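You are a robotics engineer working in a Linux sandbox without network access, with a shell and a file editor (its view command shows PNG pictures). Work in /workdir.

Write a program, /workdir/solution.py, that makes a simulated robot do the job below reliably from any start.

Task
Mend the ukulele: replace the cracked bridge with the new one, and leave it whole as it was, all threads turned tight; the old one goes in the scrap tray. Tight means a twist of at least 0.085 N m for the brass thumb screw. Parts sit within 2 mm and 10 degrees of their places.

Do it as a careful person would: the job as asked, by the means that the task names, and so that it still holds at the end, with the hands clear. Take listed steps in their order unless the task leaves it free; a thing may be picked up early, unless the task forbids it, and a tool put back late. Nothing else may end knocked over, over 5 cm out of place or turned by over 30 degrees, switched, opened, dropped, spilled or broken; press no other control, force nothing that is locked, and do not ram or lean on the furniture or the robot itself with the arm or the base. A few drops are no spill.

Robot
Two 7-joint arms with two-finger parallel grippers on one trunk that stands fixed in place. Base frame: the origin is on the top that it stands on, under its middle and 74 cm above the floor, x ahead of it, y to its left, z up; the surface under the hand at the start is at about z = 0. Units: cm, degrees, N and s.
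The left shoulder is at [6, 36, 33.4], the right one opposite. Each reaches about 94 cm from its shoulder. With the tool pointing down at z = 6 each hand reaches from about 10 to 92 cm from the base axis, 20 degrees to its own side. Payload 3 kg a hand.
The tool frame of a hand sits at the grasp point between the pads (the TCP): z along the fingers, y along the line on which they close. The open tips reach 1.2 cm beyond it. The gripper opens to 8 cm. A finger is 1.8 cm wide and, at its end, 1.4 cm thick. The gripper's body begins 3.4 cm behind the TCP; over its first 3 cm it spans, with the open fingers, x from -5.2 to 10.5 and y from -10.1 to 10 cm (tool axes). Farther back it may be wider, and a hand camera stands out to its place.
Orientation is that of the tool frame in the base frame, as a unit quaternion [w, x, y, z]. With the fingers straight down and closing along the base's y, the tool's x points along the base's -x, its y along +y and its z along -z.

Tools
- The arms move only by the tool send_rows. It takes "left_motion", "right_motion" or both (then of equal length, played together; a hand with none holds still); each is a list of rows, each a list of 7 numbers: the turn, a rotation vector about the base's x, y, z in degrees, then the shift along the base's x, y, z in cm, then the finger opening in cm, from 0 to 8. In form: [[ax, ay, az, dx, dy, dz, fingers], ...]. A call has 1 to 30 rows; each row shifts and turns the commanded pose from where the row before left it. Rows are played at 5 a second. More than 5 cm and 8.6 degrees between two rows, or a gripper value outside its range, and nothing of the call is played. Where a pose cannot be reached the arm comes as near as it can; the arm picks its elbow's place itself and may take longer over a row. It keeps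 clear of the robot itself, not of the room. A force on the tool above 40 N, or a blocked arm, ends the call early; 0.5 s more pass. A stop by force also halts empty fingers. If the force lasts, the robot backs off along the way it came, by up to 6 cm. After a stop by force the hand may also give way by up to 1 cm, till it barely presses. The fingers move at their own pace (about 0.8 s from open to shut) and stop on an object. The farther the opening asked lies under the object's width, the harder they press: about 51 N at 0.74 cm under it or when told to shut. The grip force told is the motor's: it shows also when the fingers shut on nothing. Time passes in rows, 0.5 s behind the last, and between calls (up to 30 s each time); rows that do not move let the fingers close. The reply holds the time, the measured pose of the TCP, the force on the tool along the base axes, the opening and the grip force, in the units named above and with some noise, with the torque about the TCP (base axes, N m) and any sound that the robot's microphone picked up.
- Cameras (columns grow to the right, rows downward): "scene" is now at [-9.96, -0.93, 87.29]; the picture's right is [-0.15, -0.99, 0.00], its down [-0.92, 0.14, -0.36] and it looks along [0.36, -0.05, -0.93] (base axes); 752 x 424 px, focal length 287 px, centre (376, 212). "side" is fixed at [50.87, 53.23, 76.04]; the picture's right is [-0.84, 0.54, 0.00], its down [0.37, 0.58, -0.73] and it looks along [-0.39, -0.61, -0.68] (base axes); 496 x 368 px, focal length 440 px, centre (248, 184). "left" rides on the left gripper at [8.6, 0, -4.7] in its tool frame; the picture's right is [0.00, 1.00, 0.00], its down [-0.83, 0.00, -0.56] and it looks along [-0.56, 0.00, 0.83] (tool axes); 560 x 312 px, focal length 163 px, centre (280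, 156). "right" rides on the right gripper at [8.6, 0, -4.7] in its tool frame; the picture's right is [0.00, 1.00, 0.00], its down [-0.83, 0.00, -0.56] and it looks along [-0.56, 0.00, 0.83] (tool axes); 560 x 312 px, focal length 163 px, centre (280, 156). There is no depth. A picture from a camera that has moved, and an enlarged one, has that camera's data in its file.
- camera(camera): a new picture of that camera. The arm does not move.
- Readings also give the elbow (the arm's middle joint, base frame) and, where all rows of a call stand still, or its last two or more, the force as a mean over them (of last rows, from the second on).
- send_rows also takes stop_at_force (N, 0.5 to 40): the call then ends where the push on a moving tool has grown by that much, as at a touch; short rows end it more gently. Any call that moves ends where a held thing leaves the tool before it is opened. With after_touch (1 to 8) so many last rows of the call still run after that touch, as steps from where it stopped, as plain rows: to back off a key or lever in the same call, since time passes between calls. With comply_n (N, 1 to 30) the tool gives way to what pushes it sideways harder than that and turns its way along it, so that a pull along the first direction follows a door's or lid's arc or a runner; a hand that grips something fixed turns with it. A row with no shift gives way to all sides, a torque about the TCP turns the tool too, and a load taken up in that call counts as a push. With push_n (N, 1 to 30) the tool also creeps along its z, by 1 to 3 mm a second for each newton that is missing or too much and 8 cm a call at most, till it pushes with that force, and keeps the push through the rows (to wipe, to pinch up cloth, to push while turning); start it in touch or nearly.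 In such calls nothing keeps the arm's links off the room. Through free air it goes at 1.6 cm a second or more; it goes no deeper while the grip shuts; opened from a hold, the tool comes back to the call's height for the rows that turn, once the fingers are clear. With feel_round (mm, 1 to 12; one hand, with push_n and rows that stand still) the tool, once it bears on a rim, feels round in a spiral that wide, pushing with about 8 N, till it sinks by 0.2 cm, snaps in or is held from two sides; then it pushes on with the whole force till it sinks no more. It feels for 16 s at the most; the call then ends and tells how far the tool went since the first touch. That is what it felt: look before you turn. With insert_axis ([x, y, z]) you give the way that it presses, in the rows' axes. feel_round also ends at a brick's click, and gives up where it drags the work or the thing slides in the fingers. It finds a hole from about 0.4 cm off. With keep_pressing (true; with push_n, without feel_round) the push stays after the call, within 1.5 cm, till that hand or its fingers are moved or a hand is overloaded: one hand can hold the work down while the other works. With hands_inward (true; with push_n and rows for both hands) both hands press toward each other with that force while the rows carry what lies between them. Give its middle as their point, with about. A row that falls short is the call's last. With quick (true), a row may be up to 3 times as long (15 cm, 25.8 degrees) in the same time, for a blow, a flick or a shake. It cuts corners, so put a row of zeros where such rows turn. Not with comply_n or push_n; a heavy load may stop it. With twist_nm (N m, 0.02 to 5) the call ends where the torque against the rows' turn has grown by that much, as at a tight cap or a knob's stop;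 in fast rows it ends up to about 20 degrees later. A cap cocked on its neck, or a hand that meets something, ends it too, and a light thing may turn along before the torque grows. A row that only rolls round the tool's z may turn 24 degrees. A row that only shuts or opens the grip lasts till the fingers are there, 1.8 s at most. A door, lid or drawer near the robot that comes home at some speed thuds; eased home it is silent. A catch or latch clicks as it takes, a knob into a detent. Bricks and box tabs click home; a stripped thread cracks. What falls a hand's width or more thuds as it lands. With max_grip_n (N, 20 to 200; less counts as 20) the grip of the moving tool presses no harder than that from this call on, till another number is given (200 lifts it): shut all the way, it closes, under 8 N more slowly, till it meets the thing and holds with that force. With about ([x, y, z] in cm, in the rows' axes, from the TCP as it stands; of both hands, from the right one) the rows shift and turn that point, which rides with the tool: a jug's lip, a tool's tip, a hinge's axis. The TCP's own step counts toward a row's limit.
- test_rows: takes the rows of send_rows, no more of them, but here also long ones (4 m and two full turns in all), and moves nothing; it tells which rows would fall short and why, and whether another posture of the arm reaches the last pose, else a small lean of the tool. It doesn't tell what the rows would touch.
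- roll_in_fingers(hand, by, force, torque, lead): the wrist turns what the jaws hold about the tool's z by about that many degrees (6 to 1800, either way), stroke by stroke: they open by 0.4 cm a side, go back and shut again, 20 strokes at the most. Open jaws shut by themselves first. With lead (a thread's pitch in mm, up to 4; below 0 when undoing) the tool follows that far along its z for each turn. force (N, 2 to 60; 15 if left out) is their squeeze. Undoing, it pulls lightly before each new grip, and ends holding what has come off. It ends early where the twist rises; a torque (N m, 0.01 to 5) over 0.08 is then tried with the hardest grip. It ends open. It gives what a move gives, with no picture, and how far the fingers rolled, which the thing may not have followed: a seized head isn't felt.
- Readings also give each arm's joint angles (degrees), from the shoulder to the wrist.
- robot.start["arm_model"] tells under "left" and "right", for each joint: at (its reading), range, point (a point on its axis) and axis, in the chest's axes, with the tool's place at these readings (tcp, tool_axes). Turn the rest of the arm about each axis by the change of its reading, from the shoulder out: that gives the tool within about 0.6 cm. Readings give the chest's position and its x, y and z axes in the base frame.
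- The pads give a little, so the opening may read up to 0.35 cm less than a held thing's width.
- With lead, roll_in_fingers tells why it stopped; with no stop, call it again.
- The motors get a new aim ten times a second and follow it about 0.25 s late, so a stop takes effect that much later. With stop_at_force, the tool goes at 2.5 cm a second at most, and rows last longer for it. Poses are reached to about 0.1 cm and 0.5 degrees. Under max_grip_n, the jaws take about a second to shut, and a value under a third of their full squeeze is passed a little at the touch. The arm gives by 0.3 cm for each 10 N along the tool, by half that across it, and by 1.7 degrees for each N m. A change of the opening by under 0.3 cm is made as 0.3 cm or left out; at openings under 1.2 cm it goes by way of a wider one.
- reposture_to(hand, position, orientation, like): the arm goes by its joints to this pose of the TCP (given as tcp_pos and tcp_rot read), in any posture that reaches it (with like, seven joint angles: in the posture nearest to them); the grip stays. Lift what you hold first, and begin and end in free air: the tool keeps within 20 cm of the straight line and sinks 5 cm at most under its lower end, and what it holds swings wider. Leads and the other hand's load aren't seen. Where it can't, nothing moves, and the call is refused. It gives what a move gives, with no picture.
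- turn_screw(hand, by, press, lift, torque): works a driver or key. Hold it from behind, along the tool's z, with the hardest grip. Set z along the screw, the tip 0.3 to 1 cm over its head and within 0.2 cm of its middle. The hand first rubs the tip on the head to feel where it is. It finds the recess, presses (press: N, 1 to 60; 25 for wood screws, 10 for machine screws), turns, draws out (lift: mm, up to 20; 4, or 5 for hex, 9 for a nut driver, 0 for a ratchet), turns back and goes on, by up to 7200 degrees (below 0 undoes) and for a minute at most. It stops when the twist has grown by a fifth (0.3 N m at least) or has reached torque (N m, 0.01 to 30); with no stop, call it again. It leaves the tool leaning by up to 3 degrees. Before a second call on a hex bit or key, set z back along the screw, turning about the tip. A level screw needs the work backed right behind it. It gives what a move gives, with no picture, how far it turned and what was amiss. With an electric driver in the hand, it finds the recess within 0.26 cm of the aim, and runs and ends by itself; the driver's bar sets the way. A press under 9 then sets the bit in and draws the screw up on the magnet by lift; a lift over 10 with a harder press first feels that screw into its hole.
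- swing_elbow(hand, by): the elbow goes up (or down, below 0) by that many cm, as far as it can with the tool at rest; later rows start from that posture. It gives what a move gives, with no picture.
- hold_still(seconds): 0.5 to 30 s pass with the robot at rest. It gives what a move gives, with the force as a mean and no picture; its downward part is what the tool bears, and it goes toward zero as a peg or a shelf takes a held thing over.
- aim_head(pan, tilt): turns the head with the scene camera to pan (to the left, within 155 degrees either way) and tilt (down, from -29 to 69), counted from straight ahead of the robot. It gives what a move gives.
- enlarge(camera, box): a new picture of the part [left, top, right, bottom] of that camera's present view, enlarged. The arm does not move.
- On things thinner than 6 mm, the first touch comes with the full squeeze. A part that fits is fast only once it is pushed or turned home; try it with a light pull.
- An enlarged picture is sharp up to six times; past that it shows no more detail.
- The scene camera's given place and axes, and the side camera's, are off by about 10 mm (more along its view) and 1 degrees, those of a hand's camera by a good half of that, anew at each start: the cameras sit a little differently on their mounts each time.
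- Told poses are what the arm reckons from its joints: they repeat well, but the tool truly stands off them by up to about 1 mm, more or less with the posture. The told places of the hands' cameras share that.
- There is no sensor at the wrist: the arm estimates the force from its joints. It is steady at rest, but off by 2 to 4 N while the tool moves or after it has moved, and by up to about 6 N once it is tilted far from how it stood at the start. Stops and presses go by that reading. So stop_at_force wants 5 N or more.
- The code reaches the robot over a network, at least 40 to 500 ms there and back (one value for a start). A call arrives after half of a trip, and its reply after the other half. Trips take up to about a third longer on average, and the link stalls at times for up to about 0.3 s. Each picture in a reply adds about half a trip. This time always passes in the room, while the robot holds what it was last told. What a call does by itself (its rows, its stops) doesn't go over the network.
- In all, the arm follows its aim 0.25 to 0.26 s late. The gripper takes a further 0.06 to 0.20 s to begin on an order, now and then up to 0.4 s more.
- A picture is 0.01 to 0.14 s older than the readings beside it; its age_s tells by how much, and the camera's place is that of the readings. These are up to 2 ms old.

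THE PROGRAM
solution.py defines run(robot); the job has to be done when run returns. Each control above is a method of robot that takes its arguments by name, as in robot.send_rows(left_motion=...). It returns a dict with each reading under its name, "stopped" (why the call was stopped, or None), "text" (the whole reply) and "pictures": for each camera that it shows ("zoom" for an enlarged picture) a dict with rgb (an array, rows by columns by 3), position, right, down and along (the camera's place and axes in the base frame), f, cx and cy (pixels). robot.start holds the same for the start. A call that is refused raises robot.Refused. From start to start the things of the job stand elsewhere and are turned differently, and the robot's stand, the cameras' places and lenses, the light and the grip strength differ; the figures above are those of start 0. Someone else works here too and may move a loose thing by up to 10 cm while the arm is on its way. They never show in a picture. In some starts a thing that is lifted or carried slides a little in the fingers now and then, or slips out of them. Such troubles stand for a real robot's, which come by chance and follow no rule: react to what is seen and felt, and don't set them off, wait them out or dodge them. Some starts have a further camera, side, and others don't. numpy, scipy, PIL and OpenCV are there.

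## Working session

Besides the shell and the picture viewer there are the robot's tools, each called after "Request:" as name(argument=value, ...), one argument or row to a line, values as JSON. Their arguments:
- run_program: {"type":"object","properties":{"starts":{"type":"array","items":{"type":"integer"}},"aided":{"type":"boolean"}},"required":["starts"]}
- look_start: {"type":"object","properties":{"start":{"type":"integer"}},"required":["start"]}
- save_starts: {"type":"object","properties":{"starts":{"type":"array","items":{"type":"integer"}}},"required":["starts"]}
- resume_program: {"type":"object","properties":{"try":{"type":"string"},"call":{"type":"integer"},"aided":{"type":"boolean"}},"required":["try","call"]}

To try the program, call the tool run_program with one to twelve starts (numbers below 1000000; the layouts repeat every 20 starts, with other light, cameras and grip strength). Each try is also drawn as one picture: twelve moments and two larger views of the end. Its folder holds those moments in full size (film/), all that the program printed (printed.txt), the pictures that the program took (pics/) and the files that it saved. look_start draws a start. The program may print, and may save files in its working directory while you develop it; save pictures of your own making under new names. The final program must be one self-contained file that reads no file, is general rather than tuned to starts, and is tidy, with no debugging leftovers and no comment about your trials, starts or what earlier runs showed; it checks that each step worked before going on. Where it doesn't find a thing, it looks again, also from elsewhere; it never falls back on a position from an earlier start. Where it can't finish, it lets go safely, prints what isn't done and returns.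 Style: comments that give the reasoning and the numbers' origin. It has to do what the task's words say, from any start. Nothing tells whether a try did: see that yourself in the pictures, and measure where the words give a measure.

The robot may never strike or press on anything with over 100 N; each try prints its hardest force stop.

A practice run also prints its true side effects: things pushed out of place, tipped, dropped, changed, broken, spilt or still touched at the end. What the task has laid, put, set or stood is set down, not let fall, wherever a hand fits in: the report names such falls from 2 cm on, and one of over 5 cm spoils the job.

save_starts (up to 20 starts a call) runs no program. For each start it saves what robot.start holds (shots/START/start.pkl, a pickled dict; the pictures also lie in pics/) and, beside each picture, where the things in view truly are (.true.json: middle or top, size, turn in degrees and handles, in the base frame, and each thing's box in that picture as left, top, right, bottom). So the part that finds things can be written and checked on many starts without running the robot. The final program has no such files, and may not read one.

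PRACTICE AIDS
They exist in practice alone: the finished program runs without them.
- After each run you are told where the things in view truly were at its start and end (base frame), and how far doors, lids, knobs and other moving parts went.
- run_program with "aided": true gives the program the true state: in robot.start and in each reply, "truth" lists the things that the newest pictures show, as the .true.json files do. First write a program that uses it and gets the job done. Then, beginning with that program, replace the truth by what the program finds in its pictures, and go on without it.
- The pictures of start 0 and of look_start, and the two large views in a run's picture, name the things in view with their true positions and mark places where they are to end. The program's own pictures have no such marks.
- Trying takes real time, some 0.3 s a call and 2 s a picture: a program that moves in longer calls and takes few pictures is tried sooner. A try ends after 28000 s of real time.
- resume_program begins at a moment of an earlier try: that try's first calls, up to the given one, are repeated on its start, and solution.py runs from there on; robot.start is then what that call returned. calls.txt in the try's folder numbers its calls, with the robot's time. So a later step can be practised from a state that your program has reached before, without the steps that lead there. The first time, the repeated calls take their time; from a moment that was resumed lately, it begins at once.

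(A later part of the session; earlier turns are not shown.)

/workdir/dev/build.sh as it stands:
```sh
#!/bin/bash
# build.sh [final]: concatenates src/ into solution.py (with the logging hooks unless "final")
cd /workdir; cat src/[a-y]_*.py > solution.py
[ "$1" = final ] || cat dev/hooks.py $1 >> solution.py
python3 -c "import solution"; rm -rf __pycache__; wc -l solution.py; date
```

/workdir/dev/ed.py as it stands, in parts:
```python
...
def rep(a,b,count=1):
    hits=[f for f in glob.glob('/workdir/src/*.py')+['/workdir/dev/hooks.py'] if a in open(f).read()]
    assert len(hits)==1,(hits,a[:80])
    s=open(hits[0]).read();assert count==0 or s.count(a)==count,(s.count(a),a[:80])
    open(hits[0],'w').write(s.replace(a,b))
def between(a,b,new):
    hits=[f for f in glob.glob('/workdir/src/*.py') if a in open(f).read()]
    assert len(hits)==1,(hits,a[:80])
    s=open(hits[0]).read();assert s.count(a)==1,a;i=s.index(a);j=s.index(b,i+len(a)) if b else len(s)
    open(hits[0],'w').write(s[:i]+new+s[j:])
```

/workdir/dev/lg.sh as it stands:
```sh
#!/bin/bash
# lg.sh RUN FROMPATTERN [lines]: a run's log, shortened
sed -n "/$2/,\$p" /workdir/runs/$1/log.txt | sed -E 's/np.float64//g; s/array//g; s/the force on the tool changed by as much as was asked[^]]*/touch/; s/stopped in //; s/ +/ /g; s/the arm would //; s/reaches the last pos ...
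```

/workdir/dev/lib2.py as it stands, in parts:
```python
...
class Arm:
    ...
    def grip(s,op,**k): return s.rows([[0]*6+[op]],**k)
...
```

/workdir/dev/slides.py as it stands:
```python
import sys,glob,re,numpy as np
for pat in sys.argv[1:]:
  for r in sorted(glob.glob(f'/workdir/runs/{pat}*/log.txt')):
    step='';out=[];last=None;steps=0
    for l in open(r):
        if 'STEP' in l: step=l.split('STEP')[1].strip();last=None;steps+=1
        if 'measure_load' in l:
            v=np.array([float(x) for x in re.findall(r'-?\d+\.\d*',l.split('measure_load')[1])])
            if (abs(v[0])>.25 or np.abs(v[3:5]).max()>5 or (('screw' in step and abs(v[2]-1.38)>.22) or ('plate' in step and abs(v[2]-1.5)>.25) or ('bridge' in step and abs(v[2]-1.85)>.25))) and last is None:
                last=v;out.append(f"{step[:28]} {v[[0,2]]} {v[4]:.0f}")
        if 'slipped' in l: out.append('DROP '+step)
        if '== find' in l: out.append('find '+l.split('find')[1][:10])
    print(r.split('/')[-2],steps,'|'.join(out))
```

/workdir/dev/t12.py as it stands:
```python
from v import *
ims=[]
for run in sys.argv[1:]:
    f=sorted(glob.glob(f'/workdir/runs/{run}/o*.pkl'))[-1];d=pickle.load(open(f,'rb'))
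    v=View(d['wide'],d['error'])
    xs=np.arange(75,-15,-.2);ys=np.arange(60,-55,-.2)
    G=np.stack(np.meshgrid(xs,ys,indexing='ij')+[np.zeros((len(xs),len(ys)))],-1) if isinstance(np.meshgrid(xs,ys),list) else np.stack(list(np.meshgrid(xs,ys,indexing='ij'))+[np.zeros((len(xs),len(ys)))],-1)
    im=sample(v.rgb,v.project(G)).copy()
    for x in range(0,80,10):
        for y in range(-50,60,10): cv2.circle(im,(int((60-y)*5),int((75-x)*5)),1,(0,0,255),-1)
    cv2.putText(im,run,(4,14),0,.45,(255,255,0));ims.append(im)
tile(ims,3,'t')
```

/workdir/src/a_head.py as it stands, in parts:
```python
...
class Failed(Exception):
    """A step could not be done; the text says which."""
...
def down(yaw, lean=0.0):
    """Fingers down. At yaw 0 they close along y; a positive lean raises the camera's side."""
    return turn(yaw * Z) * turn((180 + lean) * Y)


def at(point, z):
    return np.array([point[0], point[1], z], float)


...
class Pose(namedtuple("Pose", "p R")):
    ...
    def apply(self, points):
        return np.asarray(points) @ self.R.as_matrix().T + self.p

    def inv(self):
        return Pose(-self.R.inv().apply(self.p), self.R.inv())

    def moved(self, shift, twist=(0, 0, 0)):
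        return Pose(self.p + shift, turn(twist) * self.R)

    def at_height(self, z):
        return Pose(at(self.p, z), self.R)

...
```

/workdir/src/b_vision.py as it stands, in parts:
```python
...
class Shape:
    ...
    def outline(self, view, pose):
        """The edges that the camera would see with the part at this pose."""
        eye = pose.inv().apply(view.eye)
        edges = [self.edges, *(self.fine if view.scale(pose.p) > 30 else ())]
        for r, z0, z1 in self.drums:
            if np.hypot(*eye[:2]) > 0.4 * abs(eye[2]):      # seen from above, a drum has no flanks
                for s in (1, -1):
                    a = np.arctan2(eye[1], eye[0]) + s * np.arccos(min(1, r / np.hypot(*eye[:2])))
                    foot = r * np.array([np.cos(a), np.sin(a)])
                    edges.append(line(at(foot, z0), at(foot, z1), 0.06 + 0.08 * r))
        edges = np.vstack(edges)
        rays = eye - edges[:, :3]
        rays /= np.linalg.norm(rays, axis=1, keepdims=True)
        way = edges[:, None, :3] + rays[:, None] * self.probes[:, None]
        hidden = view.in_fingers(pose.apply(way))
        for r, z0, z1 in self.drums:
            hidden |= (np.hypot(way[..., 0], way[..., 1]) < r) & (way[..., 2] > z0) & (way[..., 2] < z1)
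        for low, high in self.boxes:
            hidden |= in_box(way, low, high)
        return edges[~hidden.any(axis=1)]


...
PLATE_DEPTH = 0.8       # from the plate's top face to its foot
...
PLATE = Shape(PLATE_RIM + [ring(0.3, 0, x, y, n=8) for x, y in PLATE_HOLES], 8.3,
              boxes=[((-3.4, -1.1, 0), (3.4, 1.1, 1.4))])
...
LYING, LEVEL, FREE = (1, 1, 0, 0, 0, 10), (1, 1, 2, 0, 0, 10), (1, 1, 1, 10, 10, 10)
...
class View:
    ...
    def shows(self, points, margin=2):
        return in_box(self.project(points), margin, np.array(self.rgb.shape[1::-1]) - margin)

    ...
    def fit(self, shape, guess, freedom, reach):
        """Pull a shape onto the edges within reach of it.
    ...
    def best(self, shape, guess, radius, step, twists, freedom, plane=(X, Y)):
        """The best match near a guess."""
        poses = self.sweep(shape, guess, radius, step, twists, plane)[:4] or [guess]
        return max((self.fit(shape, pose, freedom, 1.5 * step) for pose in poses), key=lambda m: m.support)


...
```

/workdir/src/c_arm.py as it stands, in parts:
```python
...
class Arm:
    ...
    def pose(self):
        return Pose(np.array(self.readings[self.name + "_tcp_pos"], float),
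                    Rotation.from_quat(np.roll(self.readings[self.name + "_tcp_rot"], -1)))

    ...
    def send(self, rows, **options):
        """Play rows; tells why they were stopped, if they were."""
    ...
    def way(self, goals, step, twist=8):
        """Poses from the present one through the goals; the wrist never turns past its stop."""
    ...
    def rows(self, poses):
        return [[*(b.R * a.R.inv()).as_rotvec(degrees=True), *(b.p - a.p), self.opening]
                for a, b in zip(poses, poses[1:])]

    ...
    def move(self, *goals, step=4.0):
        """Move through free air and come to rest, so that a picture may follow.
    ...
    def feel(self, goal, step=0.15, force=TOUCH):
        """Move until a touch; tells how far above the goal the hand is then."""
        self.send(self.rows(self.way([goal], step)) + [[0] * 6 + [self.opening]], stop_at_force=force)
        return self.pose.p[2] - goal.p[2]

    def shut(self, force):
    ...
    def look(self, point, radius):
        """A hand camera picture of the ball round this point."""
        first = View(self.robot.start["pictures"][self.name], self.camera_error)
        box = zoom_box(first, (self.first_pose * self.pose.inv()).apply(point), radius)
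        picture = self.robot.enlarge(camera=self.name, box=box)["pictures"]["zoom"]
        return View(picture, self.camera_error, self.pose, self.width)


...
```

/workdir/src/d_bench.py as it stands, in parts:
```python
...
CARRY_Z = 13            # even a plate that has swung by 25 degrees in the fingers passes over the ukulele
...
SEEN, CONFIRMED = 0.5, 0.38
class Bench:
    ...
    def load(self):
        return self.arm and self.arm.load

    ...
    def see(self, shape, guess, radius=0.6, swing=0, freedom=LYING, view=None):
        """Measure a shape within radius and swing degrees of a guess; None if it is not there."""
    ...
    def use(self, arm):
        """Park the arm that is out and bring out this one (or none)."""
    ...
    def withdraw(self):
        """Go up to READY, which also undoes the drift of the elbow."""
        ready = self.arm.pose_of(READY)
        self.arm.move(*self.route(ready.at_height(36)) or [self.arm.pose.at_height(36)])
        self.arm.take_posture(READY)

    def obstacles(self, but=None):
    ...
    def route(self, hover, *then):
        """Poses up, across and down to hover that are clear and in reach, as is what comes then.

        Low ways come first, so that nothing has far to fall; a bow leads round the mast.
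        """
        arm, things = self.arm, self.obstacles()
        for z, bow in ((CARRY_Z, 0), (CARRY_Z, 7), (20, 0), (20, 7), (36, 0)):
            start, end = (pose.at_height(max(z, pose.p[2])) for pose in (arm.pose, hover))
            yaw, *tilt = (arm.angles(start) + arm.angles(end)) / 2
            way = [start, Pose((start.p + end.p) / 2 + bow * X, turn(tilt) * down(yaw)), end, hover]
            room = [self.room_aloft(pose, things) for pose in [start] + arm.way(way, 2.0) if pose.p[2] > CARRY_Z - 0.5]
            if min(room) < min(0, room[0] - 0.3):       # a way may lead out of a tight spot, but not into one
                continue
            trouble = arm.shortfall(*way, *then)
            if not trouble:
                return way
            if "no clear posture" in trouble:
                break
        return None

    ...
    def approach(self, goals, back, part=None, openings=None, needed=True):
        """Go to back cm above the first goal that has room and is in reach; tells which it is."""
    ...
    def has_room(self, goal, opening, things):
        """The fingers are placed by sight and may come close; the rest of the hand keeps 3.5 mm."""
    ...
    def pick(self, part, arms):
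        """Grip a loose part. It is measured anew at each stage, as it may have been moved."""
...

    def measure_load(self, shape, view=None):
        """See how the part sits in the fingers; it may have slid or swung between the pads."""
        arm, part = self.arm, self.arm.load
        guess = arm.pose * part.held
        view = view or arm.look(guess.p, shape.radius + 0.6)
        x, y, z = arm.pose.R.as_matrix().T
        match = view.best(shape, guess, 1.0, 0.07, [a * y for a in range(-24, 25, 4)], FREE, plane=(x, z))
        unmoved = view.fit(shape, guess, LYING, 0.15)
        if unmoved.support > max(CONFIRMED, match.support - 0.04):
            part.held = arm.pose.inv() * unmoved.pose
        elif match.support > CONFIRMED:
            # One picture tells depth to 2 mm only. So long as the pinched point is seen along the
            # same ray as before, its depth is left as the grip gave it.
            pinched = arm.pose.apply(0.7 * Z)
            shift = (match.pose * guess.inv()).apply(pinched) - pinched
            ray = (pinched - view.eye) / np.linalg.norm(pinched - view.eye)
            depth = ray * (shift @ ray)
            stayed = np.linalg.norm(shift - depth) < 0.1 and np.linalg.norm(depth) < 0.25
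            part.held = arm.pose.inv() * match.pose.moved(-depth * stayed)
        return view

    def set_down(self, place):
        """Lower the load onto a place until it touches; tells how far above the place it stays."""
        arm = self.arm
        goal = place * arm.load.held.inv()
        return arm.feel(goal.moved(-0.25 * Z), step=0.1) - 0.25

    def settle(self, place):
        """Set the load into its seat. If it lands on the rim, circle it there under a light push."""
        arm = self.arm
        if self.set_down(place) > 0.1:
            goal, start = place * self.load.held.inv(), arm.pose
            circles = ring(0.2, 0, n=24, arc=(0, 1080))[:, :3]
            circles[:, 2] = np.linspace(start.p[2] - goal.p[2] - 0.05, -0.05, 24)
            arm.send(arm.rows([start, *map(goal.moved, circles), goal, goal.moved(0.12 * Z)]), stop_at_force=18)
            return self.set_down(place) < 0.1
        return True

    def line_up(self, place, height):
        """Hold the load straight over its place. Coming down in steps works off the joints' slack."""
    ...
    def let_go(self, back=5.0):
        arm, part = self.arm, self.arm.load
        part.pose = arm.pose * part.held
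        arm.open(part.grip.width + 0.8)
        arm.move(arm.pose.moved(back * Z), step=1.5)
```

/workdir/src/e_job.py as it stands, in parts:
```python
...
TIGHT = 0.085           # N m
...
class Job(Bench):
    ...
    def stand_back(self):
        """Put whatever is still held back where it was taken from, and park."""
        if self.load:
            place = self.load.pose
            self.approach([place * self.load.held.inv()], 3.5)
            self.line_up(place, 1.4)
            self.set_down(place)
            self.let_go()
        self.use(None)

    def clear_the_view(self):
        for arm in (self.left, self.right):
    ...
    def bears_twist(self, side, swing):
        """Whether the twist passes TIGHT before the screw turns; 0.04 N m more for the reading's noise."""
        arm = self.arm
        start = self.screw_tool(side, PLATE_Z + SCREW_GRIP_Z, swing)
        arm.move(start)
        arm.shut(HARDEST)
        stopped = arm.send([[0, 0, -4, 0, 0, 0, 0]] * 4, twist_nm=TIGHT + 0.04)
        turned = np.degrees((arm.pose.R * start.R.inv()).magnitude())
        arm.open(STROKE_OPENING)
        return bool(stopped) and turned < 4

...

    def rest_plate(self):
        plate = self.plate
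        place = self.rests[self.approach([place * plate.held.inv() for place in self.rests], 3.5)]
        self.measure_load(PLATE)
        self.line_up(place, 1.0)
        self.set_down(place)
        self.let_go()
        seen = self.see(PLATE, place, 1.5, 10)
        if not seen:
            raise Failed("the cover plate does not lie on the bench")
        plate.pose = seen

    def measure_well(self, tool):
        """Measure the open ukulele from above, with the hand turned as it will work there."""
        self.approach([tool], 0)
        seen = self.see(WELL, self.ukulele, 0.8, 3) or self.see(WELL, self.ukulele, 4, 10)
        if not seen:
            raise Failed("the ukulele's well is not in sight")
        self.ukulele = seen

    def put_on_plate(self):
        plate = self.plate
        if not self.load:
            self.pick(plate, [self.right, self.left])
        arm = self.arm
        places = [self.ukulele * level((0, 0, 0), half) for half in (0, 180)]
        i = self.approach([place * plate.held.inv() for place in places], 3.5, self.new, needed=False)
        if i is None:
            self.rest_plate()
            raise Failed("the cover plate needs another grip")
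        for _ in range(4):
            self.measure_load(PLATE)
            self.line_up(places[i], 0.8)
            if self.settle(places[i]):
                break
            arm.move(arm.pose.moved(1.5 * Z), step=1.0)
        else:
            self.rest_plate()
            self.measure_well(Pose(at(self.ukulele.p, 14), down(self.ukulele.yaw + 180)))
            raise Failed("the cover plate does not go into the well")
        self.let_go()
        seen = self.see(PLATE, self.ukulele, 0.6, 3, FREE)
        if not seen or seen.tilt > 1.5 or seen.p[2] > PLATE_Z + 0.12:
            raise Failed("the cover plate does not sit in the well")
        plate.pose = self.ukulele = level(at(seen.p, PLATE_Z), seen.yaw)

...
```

```bash
cd /workdir/dev && cat ed.py && cat > e1.py <<'E'
from ed import *
rep('''        eye = pose.inv().apply(view.eye)
        edges = [''','''        eye = pose.inv().apply(view.eye)
        if eye[2] < 0.1 * np.linalg.norm(eye):      # edge-on, a flat part would match any straight line
            return self.edges[:0]
        edges = [''')
rep('''        self.send(self.rows(self.way([goal], step)) + [[0] * 6 + [self.opening]], stop_at_force=force)
        return self.pose.p[2] - goal.p[2]
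''','''        touched = self.send(self.rows(self.way([goal], step)) + [[0] * 6 + [self.opening]], stop_at_force=force)
        left = self.pose.p[2] - goal.p[2]
        if left > 0.15 and not touched:     # take back a push that was too light to count as one
            self.send([[0, 0, 0, 0, 0, left, self.opening]])
        return left
''')
between('''    def measure_load(''','''    def set_down(''','''    def measure_load(self, shape):
        """See how the part sits in the fingers, where it may have slid or swung; tells whether it shows."""
        arm, part = self.arm, self.arm.load
        guess = arm.pose * part.held
        view = arm.look(guess.p, shape.radius + 0.6)
        x, y, z = arm.pose.R.as_matrix().T
        match = view.best(shape, guess, 1.0, 0.07, [a * y for a in range(-28, 29, 4)], FREE, plane=(x, z))
        unmoved = view.fit(shape, guess, LYING, 0.15)
        if unmoved.support > max(CONFIRMED, match.support - 0.04):
            part.held = arm.pose.inv() * unmoved.pose
        elif match.support > CONFIRMED:
            # One picture tells depth to 2 mm only. So long as the pinched point is seen along the
            # same ray as before, its depth is left as the grip gave it.
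            pinched = arm.pose.apply(0.7 * Z)
            shift = (match.pose * guess.inv()).apply(pinched) - pinched
            ray = (pinched - view.eye) / np.linalg.norm(pinched - view.eye)
            depth = ray * (shift @ ray)
            stayed = np.linalg.norm(shift - depth) < 0.1 and np.linalg.norm(depth) < 0.25
            part.held = arm.pose.inv() * match.pose.moved(-depth * stayed)
        return max(unmoved.support, match.support) > CONFIRMED

''')
rep('''            return self.set_down(place) < 0.1
''','''            return self.set_down(place) < 0.22      # the lowest rim, the bridge's ring, is 0.3 high
''')
rep('''        arm.move(arm.pose.moved(back * Z), step=1.5)
''','''        arm.move(arm.pose.moved(back * Z), step=1.5)

    def lay_down(self, places):
        """Set the load on the first place in reach. If it has swung in the fingers, the ground levels it."""
        part = self.load
        part.held = part.grip.pose.inv()
        place = places[self.approach([place * part.grip.pose for place in places], 5)]
        self.line_up(place, 1.4)
        if all(self.set_down(place) > 1 for _ in range(3)):
            raise Failed(f"something is in the way under the {part.name}")
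        self.let_go()
''')
between('''            place = self.load.pose
''','''        self.use(None)

    def clear''','''            self.lay_down([self.load.pose] + [rest.at_height(self.load.foot) for rest in self.rests])
''')
between('''    def rest_plate(''','''    def measure_well(''','''    def rest_plate(self):
        self.lay_down(self.rests)
        seen = self.see(PLATE, self.plate.pose.at_height(PLATE_DEPTH), 1.5, 10)
        if not seen:
            raise Failed("the cover plate does not lie on the bench")
        self.plate.pose = seen

''')
between('''    def put_on_plate(''','''        seen = self.see(PLATE, self.ukulele, 0.6, 3, FREE)''','''    def lower_plate(self):
        """Bring the held plate into the well, the way round that it was; tells whether it went in."""
        plate, place = self.plate, self.ukulele
        if plate.grip.pose.p[0]:        # held near an end, it sags too much
            return False
        for _ in range(3):
            if self.approach([place * plate.held.inv()], 3.5, self.new, needed=False) is None:
                break
            if not (self.measure_load(PLATE) and self.has_room(place * plate.held.inv(), 3, self.obstacles(self.new))):
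                break
            self.line_up(place, 0.8)
            if self.settle(place):
                return True
        return False

    def put_on_plate(self):
        plate = self.plate
        for _ in range(3):
            if not self.load:
                self.pick(plate, [self.right, self.left])
            if self.lower_plate():
                break
            self.rest_plate()       # for a fresh grip
            self.measure_well(Pose(at(self.ukulele.p, 14), down(self.ukulele.yaw + 180)))
        else:
            raise Failed("the cover plate does not go into the well")
        self.let_go()
''')
rep('''twist_nm=TIGHT + 0.04''','''twist_nm=TIGHT + 0.03''')
rep('''0.04 N m more''','''0.03 N m more''')
rep('''        for z, bow in ((CARRY_Z, 0), (CARRY_Z, 7), (20, 0), (20, 7), (36, 0)):
            start, end = (pose.at_height(max(z, pose.p[2])) for pose in (arm.pose, hover))
''','''        for z, bow in ((CARRY_Z, 0), (CARRY_Z, 7), (CARRY_Z, 18), (20, 0), (20, 7), (36, 0)):
            start, end = (pose.at_height(max(z, pose.p[2])) for pose in (arm.pose, hover))
''')
E
python3 e1.py; cd ..; dev/build.sh
```

```text
import glob
def rep(a,b,count=1):
    hits=[f for f in glob.glob('/workdir/src/*.py')+['/workdir/dev/hooks.py'] if a in open(f).read()]
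    assert len(hits)==1,(hits,a[:80])
    s=open(hits[0]).read();assert count==0 or s.count(a)==count,(s.count(a),a[:80])
    open(hits[0],'w').write(s.replace(a,b))
def between(a,b,new):
    hits=[f for f in glob.glob('/workdir/src/*.py') if a in open(f).read()]
    assert len(hits)==1,(hits,a[:80])
    s=open(hits[0]).read();assert s.count(a)==1,a;i=s.index(a);j=s.index(b,i+len(a)) if b else len(s)
    open(hits[0],'w').write(s[:i]+new+s[j:])
1444 solution.py
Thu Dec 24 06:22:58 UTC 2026
```

```bash
cd /workdir/dev && cat > e2.py <<'E'
from ed import *
between('''        for fresh in (False, True):
''','''                way = self.route(goals[i]''','''        roomy = list(islice((i for i, goal in enumerate(goals) if self.has_room(goal, openings[i], things)), 80))
        for fresh in (False, True):
            if fresh and roomy:
                self.withdraw()
            for i in roomy:
''')
E
python3 e2.py; cd ..
dev/build.sh
```

```text
1444 solution.py
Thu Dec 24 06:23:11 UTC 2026
```

Request:
run_program(
  starts=[69,100,101,102,104,106,108,110,111,112,113,114],
  aided=true,
)

```text
start 69: the program ran to its end; ended at 846 s after 344 calls; force stops 0; side effects: none; picture: runs/026_start69/film.png
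truly, at the start (base frame, cm): new bridge middle [29.3, 23.1, 0.8], turned -155.0 degrees; cover plate middle [27.0, -2.0, 6.6], turned -90.0 degrees; brass thumb screw middle [27.0, 5.3, 6.2], turned -90.0 degrees; brass thumb screw middle [27.0, -9.3, 6.2], turned -90.0 degrees; cracked bridge middle [27.0, -2.0, 5.8], turned -90.0 degrees; scrap tray top [19.0, -25.5, 0.4], turned 90.0 degrees; resonator leaflet middle [54.8, 0.1, 13.3], turned -83.0 degrees; black screw coil middle [37.5, 39.0, 0.6], turned -90.0 degrees; pickup leaflet middle [57.9, 50.0, 13.3], turned -90.0 degrees; polish bottle middle [32.5, -53.5, 4.1], turned -90.0 degrees; resonator ukulele middle [27.0, -17.7, 3.9], turned -90.0 degrees
truly, at the end (base frame, cm): new bridge middle [27.0, -2.3, 5.8], turned -90.0 degrees; cover plate middle [27.0, -2.1, 6.6], turned -90.0 degrees; brass thumb screw middle [26.9, 5.1, 6.2], turned 53.0 degrees; brass thumb screw middle [27.0, -9.5, 6.2], turned 82.0 degrees; cracked bridge middle [19.0, -23.5, 1.2], turned -73.0 degrees; scrap tray top [19.0, -25.5, 0.4], turned 90.0 degrees

start 100: the program ran to its end; ended at 895 s after 351 calls; force stops 0; side effects: none; picture: runs/026_start100/film.png
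truly, at the start (base frame, cm): new bridge middle [32.1, 17.3, 0.8], turned -45.0 degrees; cover plate middle [22.0, -2.0, 6.6], turned -90.0 degrees; brass thumb screw middle [22.0, 5.3, 6.2], turned -90.0 degrees; brass thumb screw middle [22.0, -9.3, 6.2], turned -90.0 degrees; scrap tray top [14.0, -25.5, 0.4], turned 90.0 degrees; resonator leaflet middle [50.5, -17.6, 13.3], turned -95.0 degrees; resonator ukulele middle [22.0, -17.7, 3.9], turned -90.0 degrees; pickup leaflet middle [52.9, 50.0, 13.3], turned -90.0 degrees; polish bottle middle [27.5, -53.5, 4.1], turned -90.0 degrees; scrap tray middle [14.0, -25.5, 1.1], turned -90.0 degrees; black screw coil middle [32.5, 39.0, 0.6], turned -90.0 degrees
truly, at the end (base frame, cm): new bridge middle [22.1, -2.3, 5.8], turned 89.0 degrees; cover plate middle [22.1, -2.3, 6.6], turned -91.0 degrees; brass thumb screw middle [22.1, 5.1, 6.2], turned 156.0 degrees; brass thumb screw middle [21.9, -9.5, 6.2], turned 51.0 degrees; cracked bridge middle [12.9, -23.6, 1.2], turned -9.0 degrees; scrap tray top [14.0, -25.5, 0.4], turned 90.0 degrees

start 101: the program ran to its end; ended at 854 s after 345 calls; force stops 0; side effects: none; picture: runs/026_start101/film.png
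truly, at the start (base frame, cm): new bridge middle [42.0, 22.9, 0.8], turned -127.0 degrees; cover plate middle [32.0, -2.0, 6.6], turned -90.0 degrees; brass thumb screw middle [32.0, 5.3, 6.2], turned -90.0 degrees; brass thumb screw middle [32.0, -9.3, 6.2], turned -90.0 degrees; cracked bridge middle [32.0, -2.0, 5.8], turned -90.0 degrees; scrap tray top [24.0, -25.5, 0.4], turned 90.0 degrees; resonator leaflet middle [60.8, -18.1, 13.3], turned -88.0 degrees; black screw coil middle [42.5, 39.0, 0.6], turned -90.0 degrees; polish bottle middle [37.5, -53.5, 4.1], turned -90.0 degrees; resonator ukulele middle [32.0, -17.7, 3.9], turned -90.0 degrees; pickup leaflet middle [62.9, 50.0, 13.3], turned -90.0 degrees; scrap tray middle [24.0, -25.5, 1.1], turned -90.0 degrees
truly, at the end (base frame, cm): new bridge middle [31.9, -1.9, 5.8], turned -90.0 degrees; cover plate middle [31.8, -1.9, 6.6], turned -90.0 degrees; brass thumb screw middle [31.8, 5.4, 6.2], turned 79.0 degrees; brass thumb screw middle [31.9, -9.2, 6.2], turned 68.0 degrees; cracked bridge middle [23.1, -25.4, 1.2], turned -59.0 degrees; scrap tray top [24.0, -25.5, 0.4], turned 90.0 degrees

start 102: the program ran to its end; ended at 967 s after 350 calls; force stops 0; side effects: none; picture: runs/026_start102/film.png
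truly, at the start (base frame, cm): new bridge middle [42.8, 21.3, 0.8], turned 93.0 degrees; cover plate middle [32.0, -2.0, 6.6], turned -90.0 degrees; brass thumb screw middle [32.0, 5.3, 6.2], turned -90.0 degrees; brass thumb screw middle [32.0, -9.3, 6.2], turned -90.0 degrees; cracked bridge middle [32.0, -2.0, 5.8], turned -90.0 degrees; scrap tray top [24.0, -25.5, 0.4], turned 90.0 degrees; resonator leaflet middle [60.0, -17.9, 13.3], turned -98.0 degrees; resonator ukulele middle [32.0, -17.7, 3.9], turned -90.0 degrees; black screw coil middle [42.5, 39.0, 0.6], turned -90.0 degrees; scrap tray middle [24.0, -25.5, 1.1], turned -90.0 degrees; pickup leaflet middle [62.9, 50.0, 13.3], turned -90.0 degrees; polish bottle middle [37.5, -53.5, 4.1], turned -90.0 degrees
truly, at the end (base frame, cm): new bridge middle [32.0, -2.0, 5.8], turned 90.0 degrees; cover plate middle [32.0, -2.1, 6.6], turned -90.0 degrees; brass thumb screw middle [31.9, 5.3, 6.2], turned 46.0 degrees; brass thumb screw middle [32.0, -9.3, 6.2], turned 151.0 degrees; cracked bridge middle [23.0, -25.3, 1.2], turned -59.0 degrees; scrap tray top [24.0, -25.5, 0.4], turned 90.0 degrees

start 104: the program ran to its end; ended at 766 s after 349 calls; force stops 0; side effects: none; picture: runs/026_start104/film.png
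truly, at the start (base frame, cm): new bridge middle [33.8, 16.3, 0.8], turned -15.0 degrees; cover plate middle [32.0, -2.0, 6.6], turned -90.0 degrees; brass thumb screw middle [32.0, 5.3, 6.2], turned -90.0 degrees; brass thumb screw middle [32.0, -9.3, 6.2], turned -90.0 degrees; cracked bridge middle [32.0, -2.0, 5.8], turned -90.0 degrees; scrap tray top [24.0, -25.5, 0.4], turned 90.0 degrees; resonator leaflet middle [53.8, -2.1, 13.3], turned -88.0 degrees; polish bottle middle [37.5, -53.5, 4.1], turned -90.0 degrees; black screw coil middle [42.5, 39.0, 0.6], turned -90.0 degrees; resonator ukulele middle [32.0, -17.7, 3.9], turned -90.0 degrees; pickup leaflet middle [62.9, 50.0, 13.3], turned -90.0 degrees
truly, at the end (base frame, cm): new bridge middle [32.0, -2.2, 5.8], turned -90.0 degrees; cover plate middle [31.9, -1.0, 7.2], turned -89.0 degrees; brass thumb screw middle [26.0, 18.6, 1.6], turned 110.0 degrees; brass thumb screw middle [26.0, 14.5, 1.6], turned 105.0 degrees; cracked bridge middle [24.1, -25.5, 1.2], turned -79.0 degrees; scrap tray top [24.0, -25.5, 0.4], turned 90.0 degrees
Could not put the cover plate on: the cover plate has slipped out of the fingers
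Could not put the cover plate on: the cover plate is not in sight
Could not put the cover plate on: the cover plate is not in sight
Not done: put the cover plate on; put the neck screw in; start the neck screw; put the tail screw in; start the tail screw; tighten the tail screw; tighten the neck screw

start 106: the program ran to its end; ended at 920 s after 352 calls; force stops 0; side effects: none; picture: runs/026_start106/film.png
truly, at the start (base frame, cm): new bridge middle [24.1, 21.8, 0.8], turned 51.0 degrees; cover plate middle [22.0, -2.0, 6.6], turned -90.0 degrees; brass thumb screw middle [22.0, 5.3, 6.2], turned -90.0 degrees; brass thumb screw middle [22.0, -9.3, 6.2], turned -90.0 degrees; scrap tray top [14.0, -25.5, 0.4], turned 90.0 degrees; resonator leaflet middle [47.6, -20.6, 13.3], turned -104.0 degrees; pickup leaflet middle [52.9, 50.0, 13.3], turned -90.0 degrees; black screw coil middle [32.5, 39.0, 0.6], turned -90.0 degrees
truly, at the end (base frame, cm): new bridge middle [22.0, -2.3, 5.8], turned 90.0 degrees; cover plate middle [22.0, -2.3, 6.6], turned -90.0 degrees; brass thumb screw middle [22.1, 5.1, 6.2], turned 102.0 degrees; brass thumb screw middle [21.9, -9.5, 6.2], turned 82.0 degrees; cracked bridge middle [12.9, -23.6, 1.2], turned -9.0 degrees; scrap tray top [14.0, -25.5, 0.4], turned 90.0 degrees

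start 108: the program ran to its end; ended at 917 s after 341 calls; force stops 0; side effects: none; picture: runs/026_start108/film.png
truly, at the start (base frame, cm): new bridge middle [33.9, 12.9, 0.8], turned -128.0 degrees; cover plate middle [32.0, -2.0, 6.6], turned -90.0 degrees; brass thumb screw middle [32.0, 5.3, 6.2], turned -90.0 degrees; brass thumb screw middle [32.0, -9.3, 6.2], turned -90.0 degrees; cracked bridge middle [32.0, -2.0, 5.8], turned -90.0 degrees; scrap tray top [24.0, -25.5, 0.4], turned 90.0 degrees; resonator leaflet middle [61.6, -0.2, 13.3], turned -92.0 degrees; polish bottle middle [37.5, -53.5, 4.1], turned -90.0 degrees; oil vial middle [31.0, -54.5, 3.0], turned -90.0 degrees; black screw coil middle [42.5, 39.0, 0.6], turned -90.0 degrees; scrap tray middle [24.0, -25.5, 1.1], turned -90.0 degrees; resonator ukulele middle [32.0, -17.7, 3.9], turned -90.0 degrees; pickup leaflet middle [62.9, 50.0, 13.3], turned -90.0 degrees; duster middle [53.9, -64.3, 2.5], its own corners [[55.1, -54.6, 0.1], [50.9, -63.3, 0.1], [53.8, -70.9, 0.1], [52.7, -60.4, 4.2]], 16% lying open
truly, at the end (base frame, cm): new bridge middle [32.0, -2.0, 5.8], turned -90.0 degrees; cover plate middle [32.0, -1.9, 6.6], turned -91.0 degrees; brass thumb screw middle [32.0, 5.3, 6.2], turned 45.0 degrees; brass thumb screw middle [31.9, -9.3, 6.2], turned 74.0 degrees; cracked bridge middle [23.0, -25.5, 1.2], turned -68.0 degrees; scrap tray top [24.0, -25.5, 0.4], turned 90.0 degrees

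start 110: the program ran to its end; ended at 844 s after 348 calls; force stops 0; side effects: none; picture: runs/026_start110/film.png
truly, at the start (base frame, cm): new bridge middle [22.2, 13.9, 0.8], turned -41.0 degrees; cover plate middle [22.0, -2.0, 6.6], turned -90.0 degrees; brass thumb screw middle [22.0, 5.3, 6.2], turned -90.0 degrees; brass thumb screw middle [22.0, -9.3, 6.2], turned -90.0 degrees; cracked bridge middle [22.0, -2.0, 5.8], turned -90.0 degrees; scrap tray top [14.0, -25.5, 0.4], turned 90.0 degrees; resonator leaflet middle [49.0, -3.4, 13.3], turned -101.0 degrees; resonator ukulele middle [22.0, -17.7, 3.9], turned -90.0 degrees; black screw coil middle [32.5, 39.0, 0.6], turned -90.0 degrees; duster middle [43.9, -64.3, 2.5], its own corners [[45.1, -54.6, 0.1], [40.9, -63.3, 0.1], [43.8, -70.9, 0.1], [42.7, -60.4, 4.2]], 16% lying open; polish bottle middle [27.5, -53.5, 4.1], turned -90.0 degrees; pickup leaflet middle [52.9, 50.0, 13.3], turned -90.0 degrees
truly, at the end (base frame, cm): new bridge middle [22.0, -2.1, 5.8], turned 90.0 degrees; cover plate middle [22.0, -2.1, 6.6], turned -90.0 degrees; brass thumb screw middle [22.1, 5.2, 6.2], turned 60.0 degrees; brass thumb screw middle [21.9, -9.4, 6.2], turned 83.0 degrees; cracked bridge middle [14.5, -23.3, 1.2], turned -49.0 degrees; scrap tray top [13.9, -25.5, 0.4], turned 90.0 degrees

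start 111: the program ran to its end; ended at 1018 s after 349 calls; force stops 0; side effects: none; picture: runs/026_start111/film.png
truly, at the start (base frame, cm): new bridge middle [42.0, 17.2, 0.8], turned 131.0 degrees; cover plate middle [27.0, 3.0, 6.6], turned -90.0 degrees; brass thumb screw middle [27.0, 10.3, 6.2], turned -90.0 degrees; brass thumb screw middle [27.0, -4.3, 6.2], turned -90.0 degrees; cracked bridge middle [27.0, 3.0, 5.8], turned -90.0 degrees; scrap tray top [19.0, -20.5, 0.4], turned 90.0 degrees; resonator leaflet middle [48.3, -10.5, 13.3], turned -92.0 degrees; pickup leaflet middle [57.9, 55.0, 13.3], turned -90.0 degrees; resonator ukulele middle [27.0, -12.7, 3.9], turned -90.0 degrees
truly, at the end (base frame, cm): new bridge middle [26.9, 2.9, 5.8], turned 91.0 degrees; cover plate middle [26.9, 2.8, 6.6], turned -90.0 degrees; brass thumb screw middle [26.9, 10.1, 6.2], turned 34.0 degrees; brass thumb screw middle [27.0, -4.5, 6.2], turned 68.0 degrees; cracked bridge middle [17.9, -18.2, 1.2], turned -52.0 degrees; scrap tray top [19.0, -20.5, 0.4], turned 90.0 degrees

start 112: the program ran to its end; ended at 529 s after 210 calls; force stops 0; side effects: rz cover is still touched; picture: runs/026_start112/film.png
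truly, at the start (base frame, cm): new bridge middle [33.4, 22.4, 0.8], turned -15.0 degrees; cover plate middle [27.0, 3.0, 6.6], turned -90.0 degrees; brass thumb screw middle [27.0, 10.3, 6.2], turned -90.0 degrees; brass thumb screw middle [27.0, -4.3, 6.2], turned -90.0 degrees; cracked bridge middle [27.0, 3.0, 5.8], turned -90.0 degrees; scrap tray top [19.0, -20.5, 0.4], turned 90.0 degrees; resonator leaflet middle [51.2, -3.3, 13.3], turned -89.0 degrees; pickup leaflet middle [57.8, 55.0, 13.3], turned -90.0 degrees; polish bottle middle [32.5, -48.5, 4.1], turned -90.0 degrees; black screw coil middle [37.5, 44.0, 0.6], turned -90.0 degrees; duster middle [48.9, -59.2, 2.5], its own corners [[50.2, -49.6, 0.1], [45.9, -58.3, 0.1], [48.8, -65.8, 0.1], [47.8, -55.4, 4.2]], 16% lying open; resonator ukulele middle [27.0, -12.7, 3.9], turned -90.0 degrees
truly, at the end (base frame, cm): new bridge middle [33.4, 22.4, 0.8], turned -15.0 degrees; cover plate middle [26.7, 3.0, 8.5], turned -90.0 degrees; brass thumb screw middle [21.0, 23.6, 1.6], turned 106.0 degrees; brass thumb screw middle [21.0, 19.6, 1.6], turned 104.0 degrees; cracked bridge middle [27.0, 3.0, 5.8], turned -90.0 degrees; scrap tray top [19.0, -20.5, 0.4], turned 90.0 degrees; resonator ukulele middle [27.1, -12.7, 3.9], turned -90.0 degrees; resonator leaflet middle [51.2, -3.3, 13.3], turned -89.0 degrees; scrap tray middle [19.0, -20.5, 1.1], turned -90.0 degrees; black screw coil middle [37.5, 44.0, 0.6], turned -90.0 degrees
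Could not take off the cover plate: something is in the way under the cover plate
Could not take off the cover plate: something is in the way under the cover plate
Could not take off the cover plate: something is in the way under the cover plate
Not done: take off the cover plate; put the cracked bridge in the scrap tray; seat the new bridge; put the cover plate on; put the neck screw in; start the neck screw; put the tail screw in; start the tail screw; tighten the tail screw; tighten the neck screw
Could not get the hands clear: something is in the way under the cover plate
Could not get the hands clear: something is in the way under the cover plate
Could not get the hands clear: something is in the way under the cover plate

start 113: the program ran to its end; ended at 846 s after 358 calls; force stops 0; side effects: none; picture: runs/026_start113/film.png
truly, at the start (base frame, cm): new bridge middle [35.4, 21.1, 0.8], turned 86.0 degrees; cover plate middle [27.0, 3.0, 6.6], turned -90.0 degrees; brass thumb screw middle [27.0, 10.3, 6.2], turned -90.0 degrees; brass thumb screw middle [27.0, -4.3, 6.2], turned -90.0 degrees; cracked bridge middle [27.0, 3.0, 5.8], turned -90.0 degrees; scrap tray top [19.0, -20.5, 0.4], turned 90.0 degrees; resonator leaflet middle [52.1, -3.3, 13.3], turned -98.0 degrees; pickup leaflet middle [57.9, 55.0, 13.3], turned -90.0 degrees; black screw coil middle [37.5, 44.0, 0.6], turned -90.0 degrees; resonator ukulele middle [27.0, -12.7, 3.9], turned -90.0 degrees; polish bottle middle [32.5, -48.5, 4.1], turned -90.0 degrees; scrap tray middle [19.0, -20.5, 1.1], turned -90.0 degrees
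truly, at the end (base frame, cm): new bridge middle [27.0, 2.8, 5.8], turned 89.0 degrees; cover plate middle [27.0, 2.9, 6.6], turned -91.0 degrees; brass thumb screw middle [27.0, 10.2, 6.2], turned 81.0 degrees; brass thumb screw middle [26.9, -4.4, 6.2], turned 55.0 degrees; cracked bridge middle [18.0, -20.3, 1.2], turned -72.0 degrees; scrap tray top [19.0, -20.5, 0.4], turned 90.0 degrees

start 114: the program ran to its end; ended at 824 s after 340 calls; force stops 0; side effects: none; picture: runs/026_start114/film.png
truly, at the start (base frame, cm): new bridge middle [23.4, 12.9, 0.8], turned 97.0 degrees; cover plate middle [22.0, -2.0, 6.6], turned -90.0 degrees; brass thumb screw middle [22.0, 5.3, 6.2], turned -90.0 degrees; brass thumb screw middle [22.0, -9.3, 6.2], turned -90.0 degrees; cracked bridge middle [22.0, -2.0, 5.8], turned -90.0 degrees; scrap tray top [14.0, -25.5, 0.4], turned 90.0 degrees; resonator leaflet middle [46.6, -6.6, 13.3], turned -102.0 degrees; pickup leaflet middle [52.9, 50.0, 13.3], turned -90.0 degrees; black screw coil middle [32.5, 39.0, 0.6], turned -90.0 degrees
truly, at the end (base frame, cm): new bridge middle [22.0, -2.3, 5.8], turned 89.0 degrees; cover plate middle [22.1, -2.3, 6.6], turned -91.0 degrees; brass thumb screw middle [22.1, 5.1, 6.2], turned 148.0 degrees; brass thumb screw middle [21.9, -9.5, 6.2], turned 121.0 degrees; cracked bridge middle [15.2, -23.2, 1.2], turned -45.0 degrees; scrap tray top [14.0, -25.4, 0.4], turned 90.0 degrees
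Could not put the cracked bridge in the scrap tray: row 1 steps farther than a row can; nothing moved
```

```bash
cd /workdir; python3 dev/slides.py 026; dev/lg.sh 026_start104 "STEP put the cover plate on" 22; echo; dev/lg.sh 026_start112 "== pick cover" 30; echo; grep -B6 -A3 "REFUSED" runs/026_start114/log.txt | sed -E 's/np.float64//g; s/array//g; s/ +/ /g' | cut -c1-200
```

```text
026_start100 19 
026_start101 19 
026_start102 19 
026_start104 13 put the cracked bridge in th [-0.11  2.28] -1|seat the new bridge [-0.69  1.96] -1|DROP put the cover plate on|find  cover pla|find  cover pla
026_start106 19 
026_start108 19 
026_start110 19 put the cracked bridge in th [-0.01  2.45] -0
026_start111 19 seat the new bridge [0.52 2.28] 1|put the cover plate on [0.37 1.68] 0|put the neck screw in [0.05 1.67] -0
026_start112 10 
026_start113 19 put the cover plate on [0.41 1.5 ] 0
026_start114 19 
026_start69 19 
567#219 #### STEP put the cover plate on
569#220 == pick cover plate cpu101
574#222 approach (0, 'right', ([15.89, 17.24, 7.31]), ([115., 0., -0., -0.]), [86, 25, -6, 129, 5, 26, -39])
574#223 m083_PLATE r 1.5 ly [15.97 17.3 0.8 ] y-64.7 t0.0 s0.98 ([15.9, 17.4, 1.1], -155.0, 0)
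578#225 m084_PLATE r 0.4 ly [15.97 17.31 0.8 ] y-64.7 t0.0 s0.98 ([15.9, 17.4, 1.1], -155.0, 0)
582#227 shut (([16. , 17.34, 2.36]), 2.15, 37.9)
586#229 ! send_rows ['row 15 (right hand): the held thing left the tool; the commanded pose is now the measured one'] [31.9, -2.18, 11.35] [-0.3, -0.6, -0.4] 0.0
586#229 XXXX Failed('the cover plate has slipped out of the fingers') ['put_on_plate', 'lower_plate', 'approach', 'move', 'send', 'call']
587#230 == pick cover plate cpu103
589#232 approach (0, 'right', ([31.98, -2.23, 16.31]), ([180., -0., -0., -0.]), [60, -3, -8, 151, -1, 32, -127])
589#233 m085_PLATE r 1.5 ly [34.72 -1.95 9.79] y-5.9 t0.1 s0.13 ([31.9, -1.0, 7.2], -89.0, 3)
592#234 == find cover plate cpu104
592#236 m086_PLATE r 1.0 ly [26.27 0.75 0.8 ] y-28.5 t0.0 s0.11
592#237 m087_PLATE r 1.0 ly [27.36 4.73 0.8 ] y-41.9 t0.0 s0.11
592#238 m088_PLATE r 1.0 ly [29.78 3.98 0.8 ] y-82.9 t0.0 s0.12
592#239 m089_PLATE r 1.0 ly [31.47 -1.37 0.8 ] y40.9 t0.0 s0.11 ([31.9, -1.0, 7.2], -89.0, 3)
592#240 m090_PLATE r 1.0 ly [25.77 3.98 0.8 ] y-89.0 t0.0 s0.10
592#240 == survey cover plate cpu109
612#248 find_leaflets (['[53.84 -1.86 0. ] y2.6 t0.0', '[61.93 49.62 0. ] y0.6 t0.0'], [])
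612#249 m092_PLATE r 1.0 ly [34.88 -1.44 0.8 ] y-1.7 t0.0 s0.16
612#250 m093_PLATE r 1.0 ly [35.5 0.69 0.8 ] y-33.9 t0.0 s0.14
612#251 m094_PLATE r 1.0 ly [31.84 0.53 0.8 ] y-46.7 t0.0 s0.15 ([31.9, -1.0, 7.2], -89.0, 3)

400#147 == pick cover plate cpu81
434#150 approach (0, 'right', ([27.02, 3.02, 12.87]), ([180., -0., 0., 0.]), [66, 5, -4, 148, 1, 27, -118])
434#151 m066_PLATE r 1.5 ly [26.97 3. 6.3 ] y0.3 t0.0 s0.97 ([27.0, 2.9, 6.6], -90.0, 0)
438#153 m067_PLATE r 0.4 ly [26.97 3. 6.3 ] y0.2 t0.0 s0.93 ([27.0, 2.9, 6.6], -90.0, 0)
443#155 shut (([26.95, 2.97, 7.79]), 2.11, 42.3)
449#158 approach (0, 'right', ([11.02, 20.4 , 7.27]), ([115., 0., -0., -0.]), [90, 28, -5, 124, 4, 29, -33])
451#159 ! send_rows ['row 6 (right hand): touch] [10.96, 20.45, 5.61] [-2.1, -3.8, -1.3] 2.16
452#160 ! send_rows ['row 4 (right hand): touch] [10.95, 20.44, 5.22] [-0.7, -2.0, -1.0] 2.16
454#161 ! send_rows ['row 3 (right hand): touch] [10.98, 20.44, 5.14] [-1.1, -1.7, -0.5] 2.16
455#162 ! send_rows ['row 3 (right hand): touch] [11.0, 20.43, 5.12] [-1.2, -1.2, 1.2] 2.16
455#162 line_up [-0.02 -0.01 2.82]
457#163 ! send_rows ['row 5 (right hand): touch] [11.01, 20.43, 5.12] [-1.3, -1.2, 1.4] 2.16
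457#163 set_down ((2.82), '[11.01 20.42 3.62] y-65.3 t0.5')
458#164 ! send_rows ['row 4 (right hand): touch] [11.01, 20.43, 5.12] [-1.2, -1.2, 1.3] 2.16
458#164 set_down ((2.82), '[11.01 20.42 3.62] y-65.1 t0.5')
460#165 ! send_rows ['row 3 (right hand): touch] [11.03, 20.43, 5.12] [-0.6, -0.8, 0.6] 2.16
460#165 set_down ((2.82), '[11.03 20.42 3.62] y-65.3 t0.4')
460#165 XXXX Failed('something is in the way under the cover plate') ['take_off_plate', 'rest_plate', 'lay_down']
463#167 approach (0, 'right', ([11.05, 20.5 , 7.28]), ([115., 0., -0., 0.]), [87, 28, -2, 123, 2, 29, -31])
465#168 ! send_rows ['row 7 (right hand): touch] [11.03, 20.47, 5.2] [-2.0, 0.5, 1.3] 2.16
466#169 ! send_rows ['row 2 (right hand): touch] [11.13, 20.47, 5.19] [-1.4, 0.7, 0.9] 2.16
467#170 ! send_rows ['row 3 (right hand): touch] [11.08, 20.46, 5.17] [-2.0, -0.7, 2.3] 2.16
469#171 ! send_rows ['row 3 (right hand): touch] [11.09, 20.46, 5.17] [-2.1, -0.7, 1.6] 2.16
469#171 line_up [0.07 0.04 2.87]
470#172 ! send_rows ['row 4 (right hand): touch] [11.1, 20.45, 5.16] [-2.0, -0.2, 1.1] 2.16
470#172 set_down ((2.86), '[11.1 20.46 3.66] y-64.9 t0.3')
472#173 ! send_rows ['row 5 (right hand): touch] [11.11, 20.45, 5.16] [-1.9, -0.3, 1.7] 2.16
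472#173 set_down ((2.86), '[11.11 20.46 3.66] y-64.9 t0.3')
474#174 ! send_rows ['row 5 (right hand): touch] [11.11, 20.44, 5.16] [-1.9, 0.2, 1.8] 2.16
474#174 set_down ((2.86), '[11.11 20.45 3.66] y-64.9 t0.3')

426#172 shut (([21.84, -2.14, 6.83]), 0.41, 36.9)
439#175 approach (1152, 'left', ([ 12.56, -22.77, 12.84]), ([-98., -20., -13., 0.]), [112, 24, -28, 132, -11, 5, 1])
439#176 m072_BRIDGE r 1.0 free [ 12.96 -23.45 11.21] y83.0 t24.2 s0.70 ([12.8, -23.1, 11.9], -5.0, 24)
439#176 measure_load (([-0.03, 0.02, 1.79]), ([-0.02, -0.07, -0.59]))
439#177 m073_TRAY r 1.5 ly [ 13.92 -25.44 0. ] y0.8 t0.0 s0.91 ([14.0, -25.5, 1.1], -90.0, 0)
442#178 ! send_rows ["left hand out of reach, approached as far as the arm can: row 8 (row 8: the arm would meet the robot's body; s"] [12.59, -22.92, 9.57] [-0.5, -1.6, -0.7] 0.41
442#178 ! REFUSED send_rows row 1 steps farther than a row can; nothing moved
442#178 XXXX Refused('row 1 steps farther than a row can; nothing moved') ['scrap_old_bridge', 'feel', 'send', 'call', 'call', '_answer']
454#180 approach (1156, 'left', ([ 14.54, -22.76, 12.86]), ([-138., -17., -17., 0.]), [106, 24, -25, 129, -28, 12, -26])
454#181 m074_BRIDGE r 1.0 free [ 15.08 -23.34 11.19] y42.8 t24.0 s0.72 ([14.9, -23.0, 11.9], -48.0, 24)
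```

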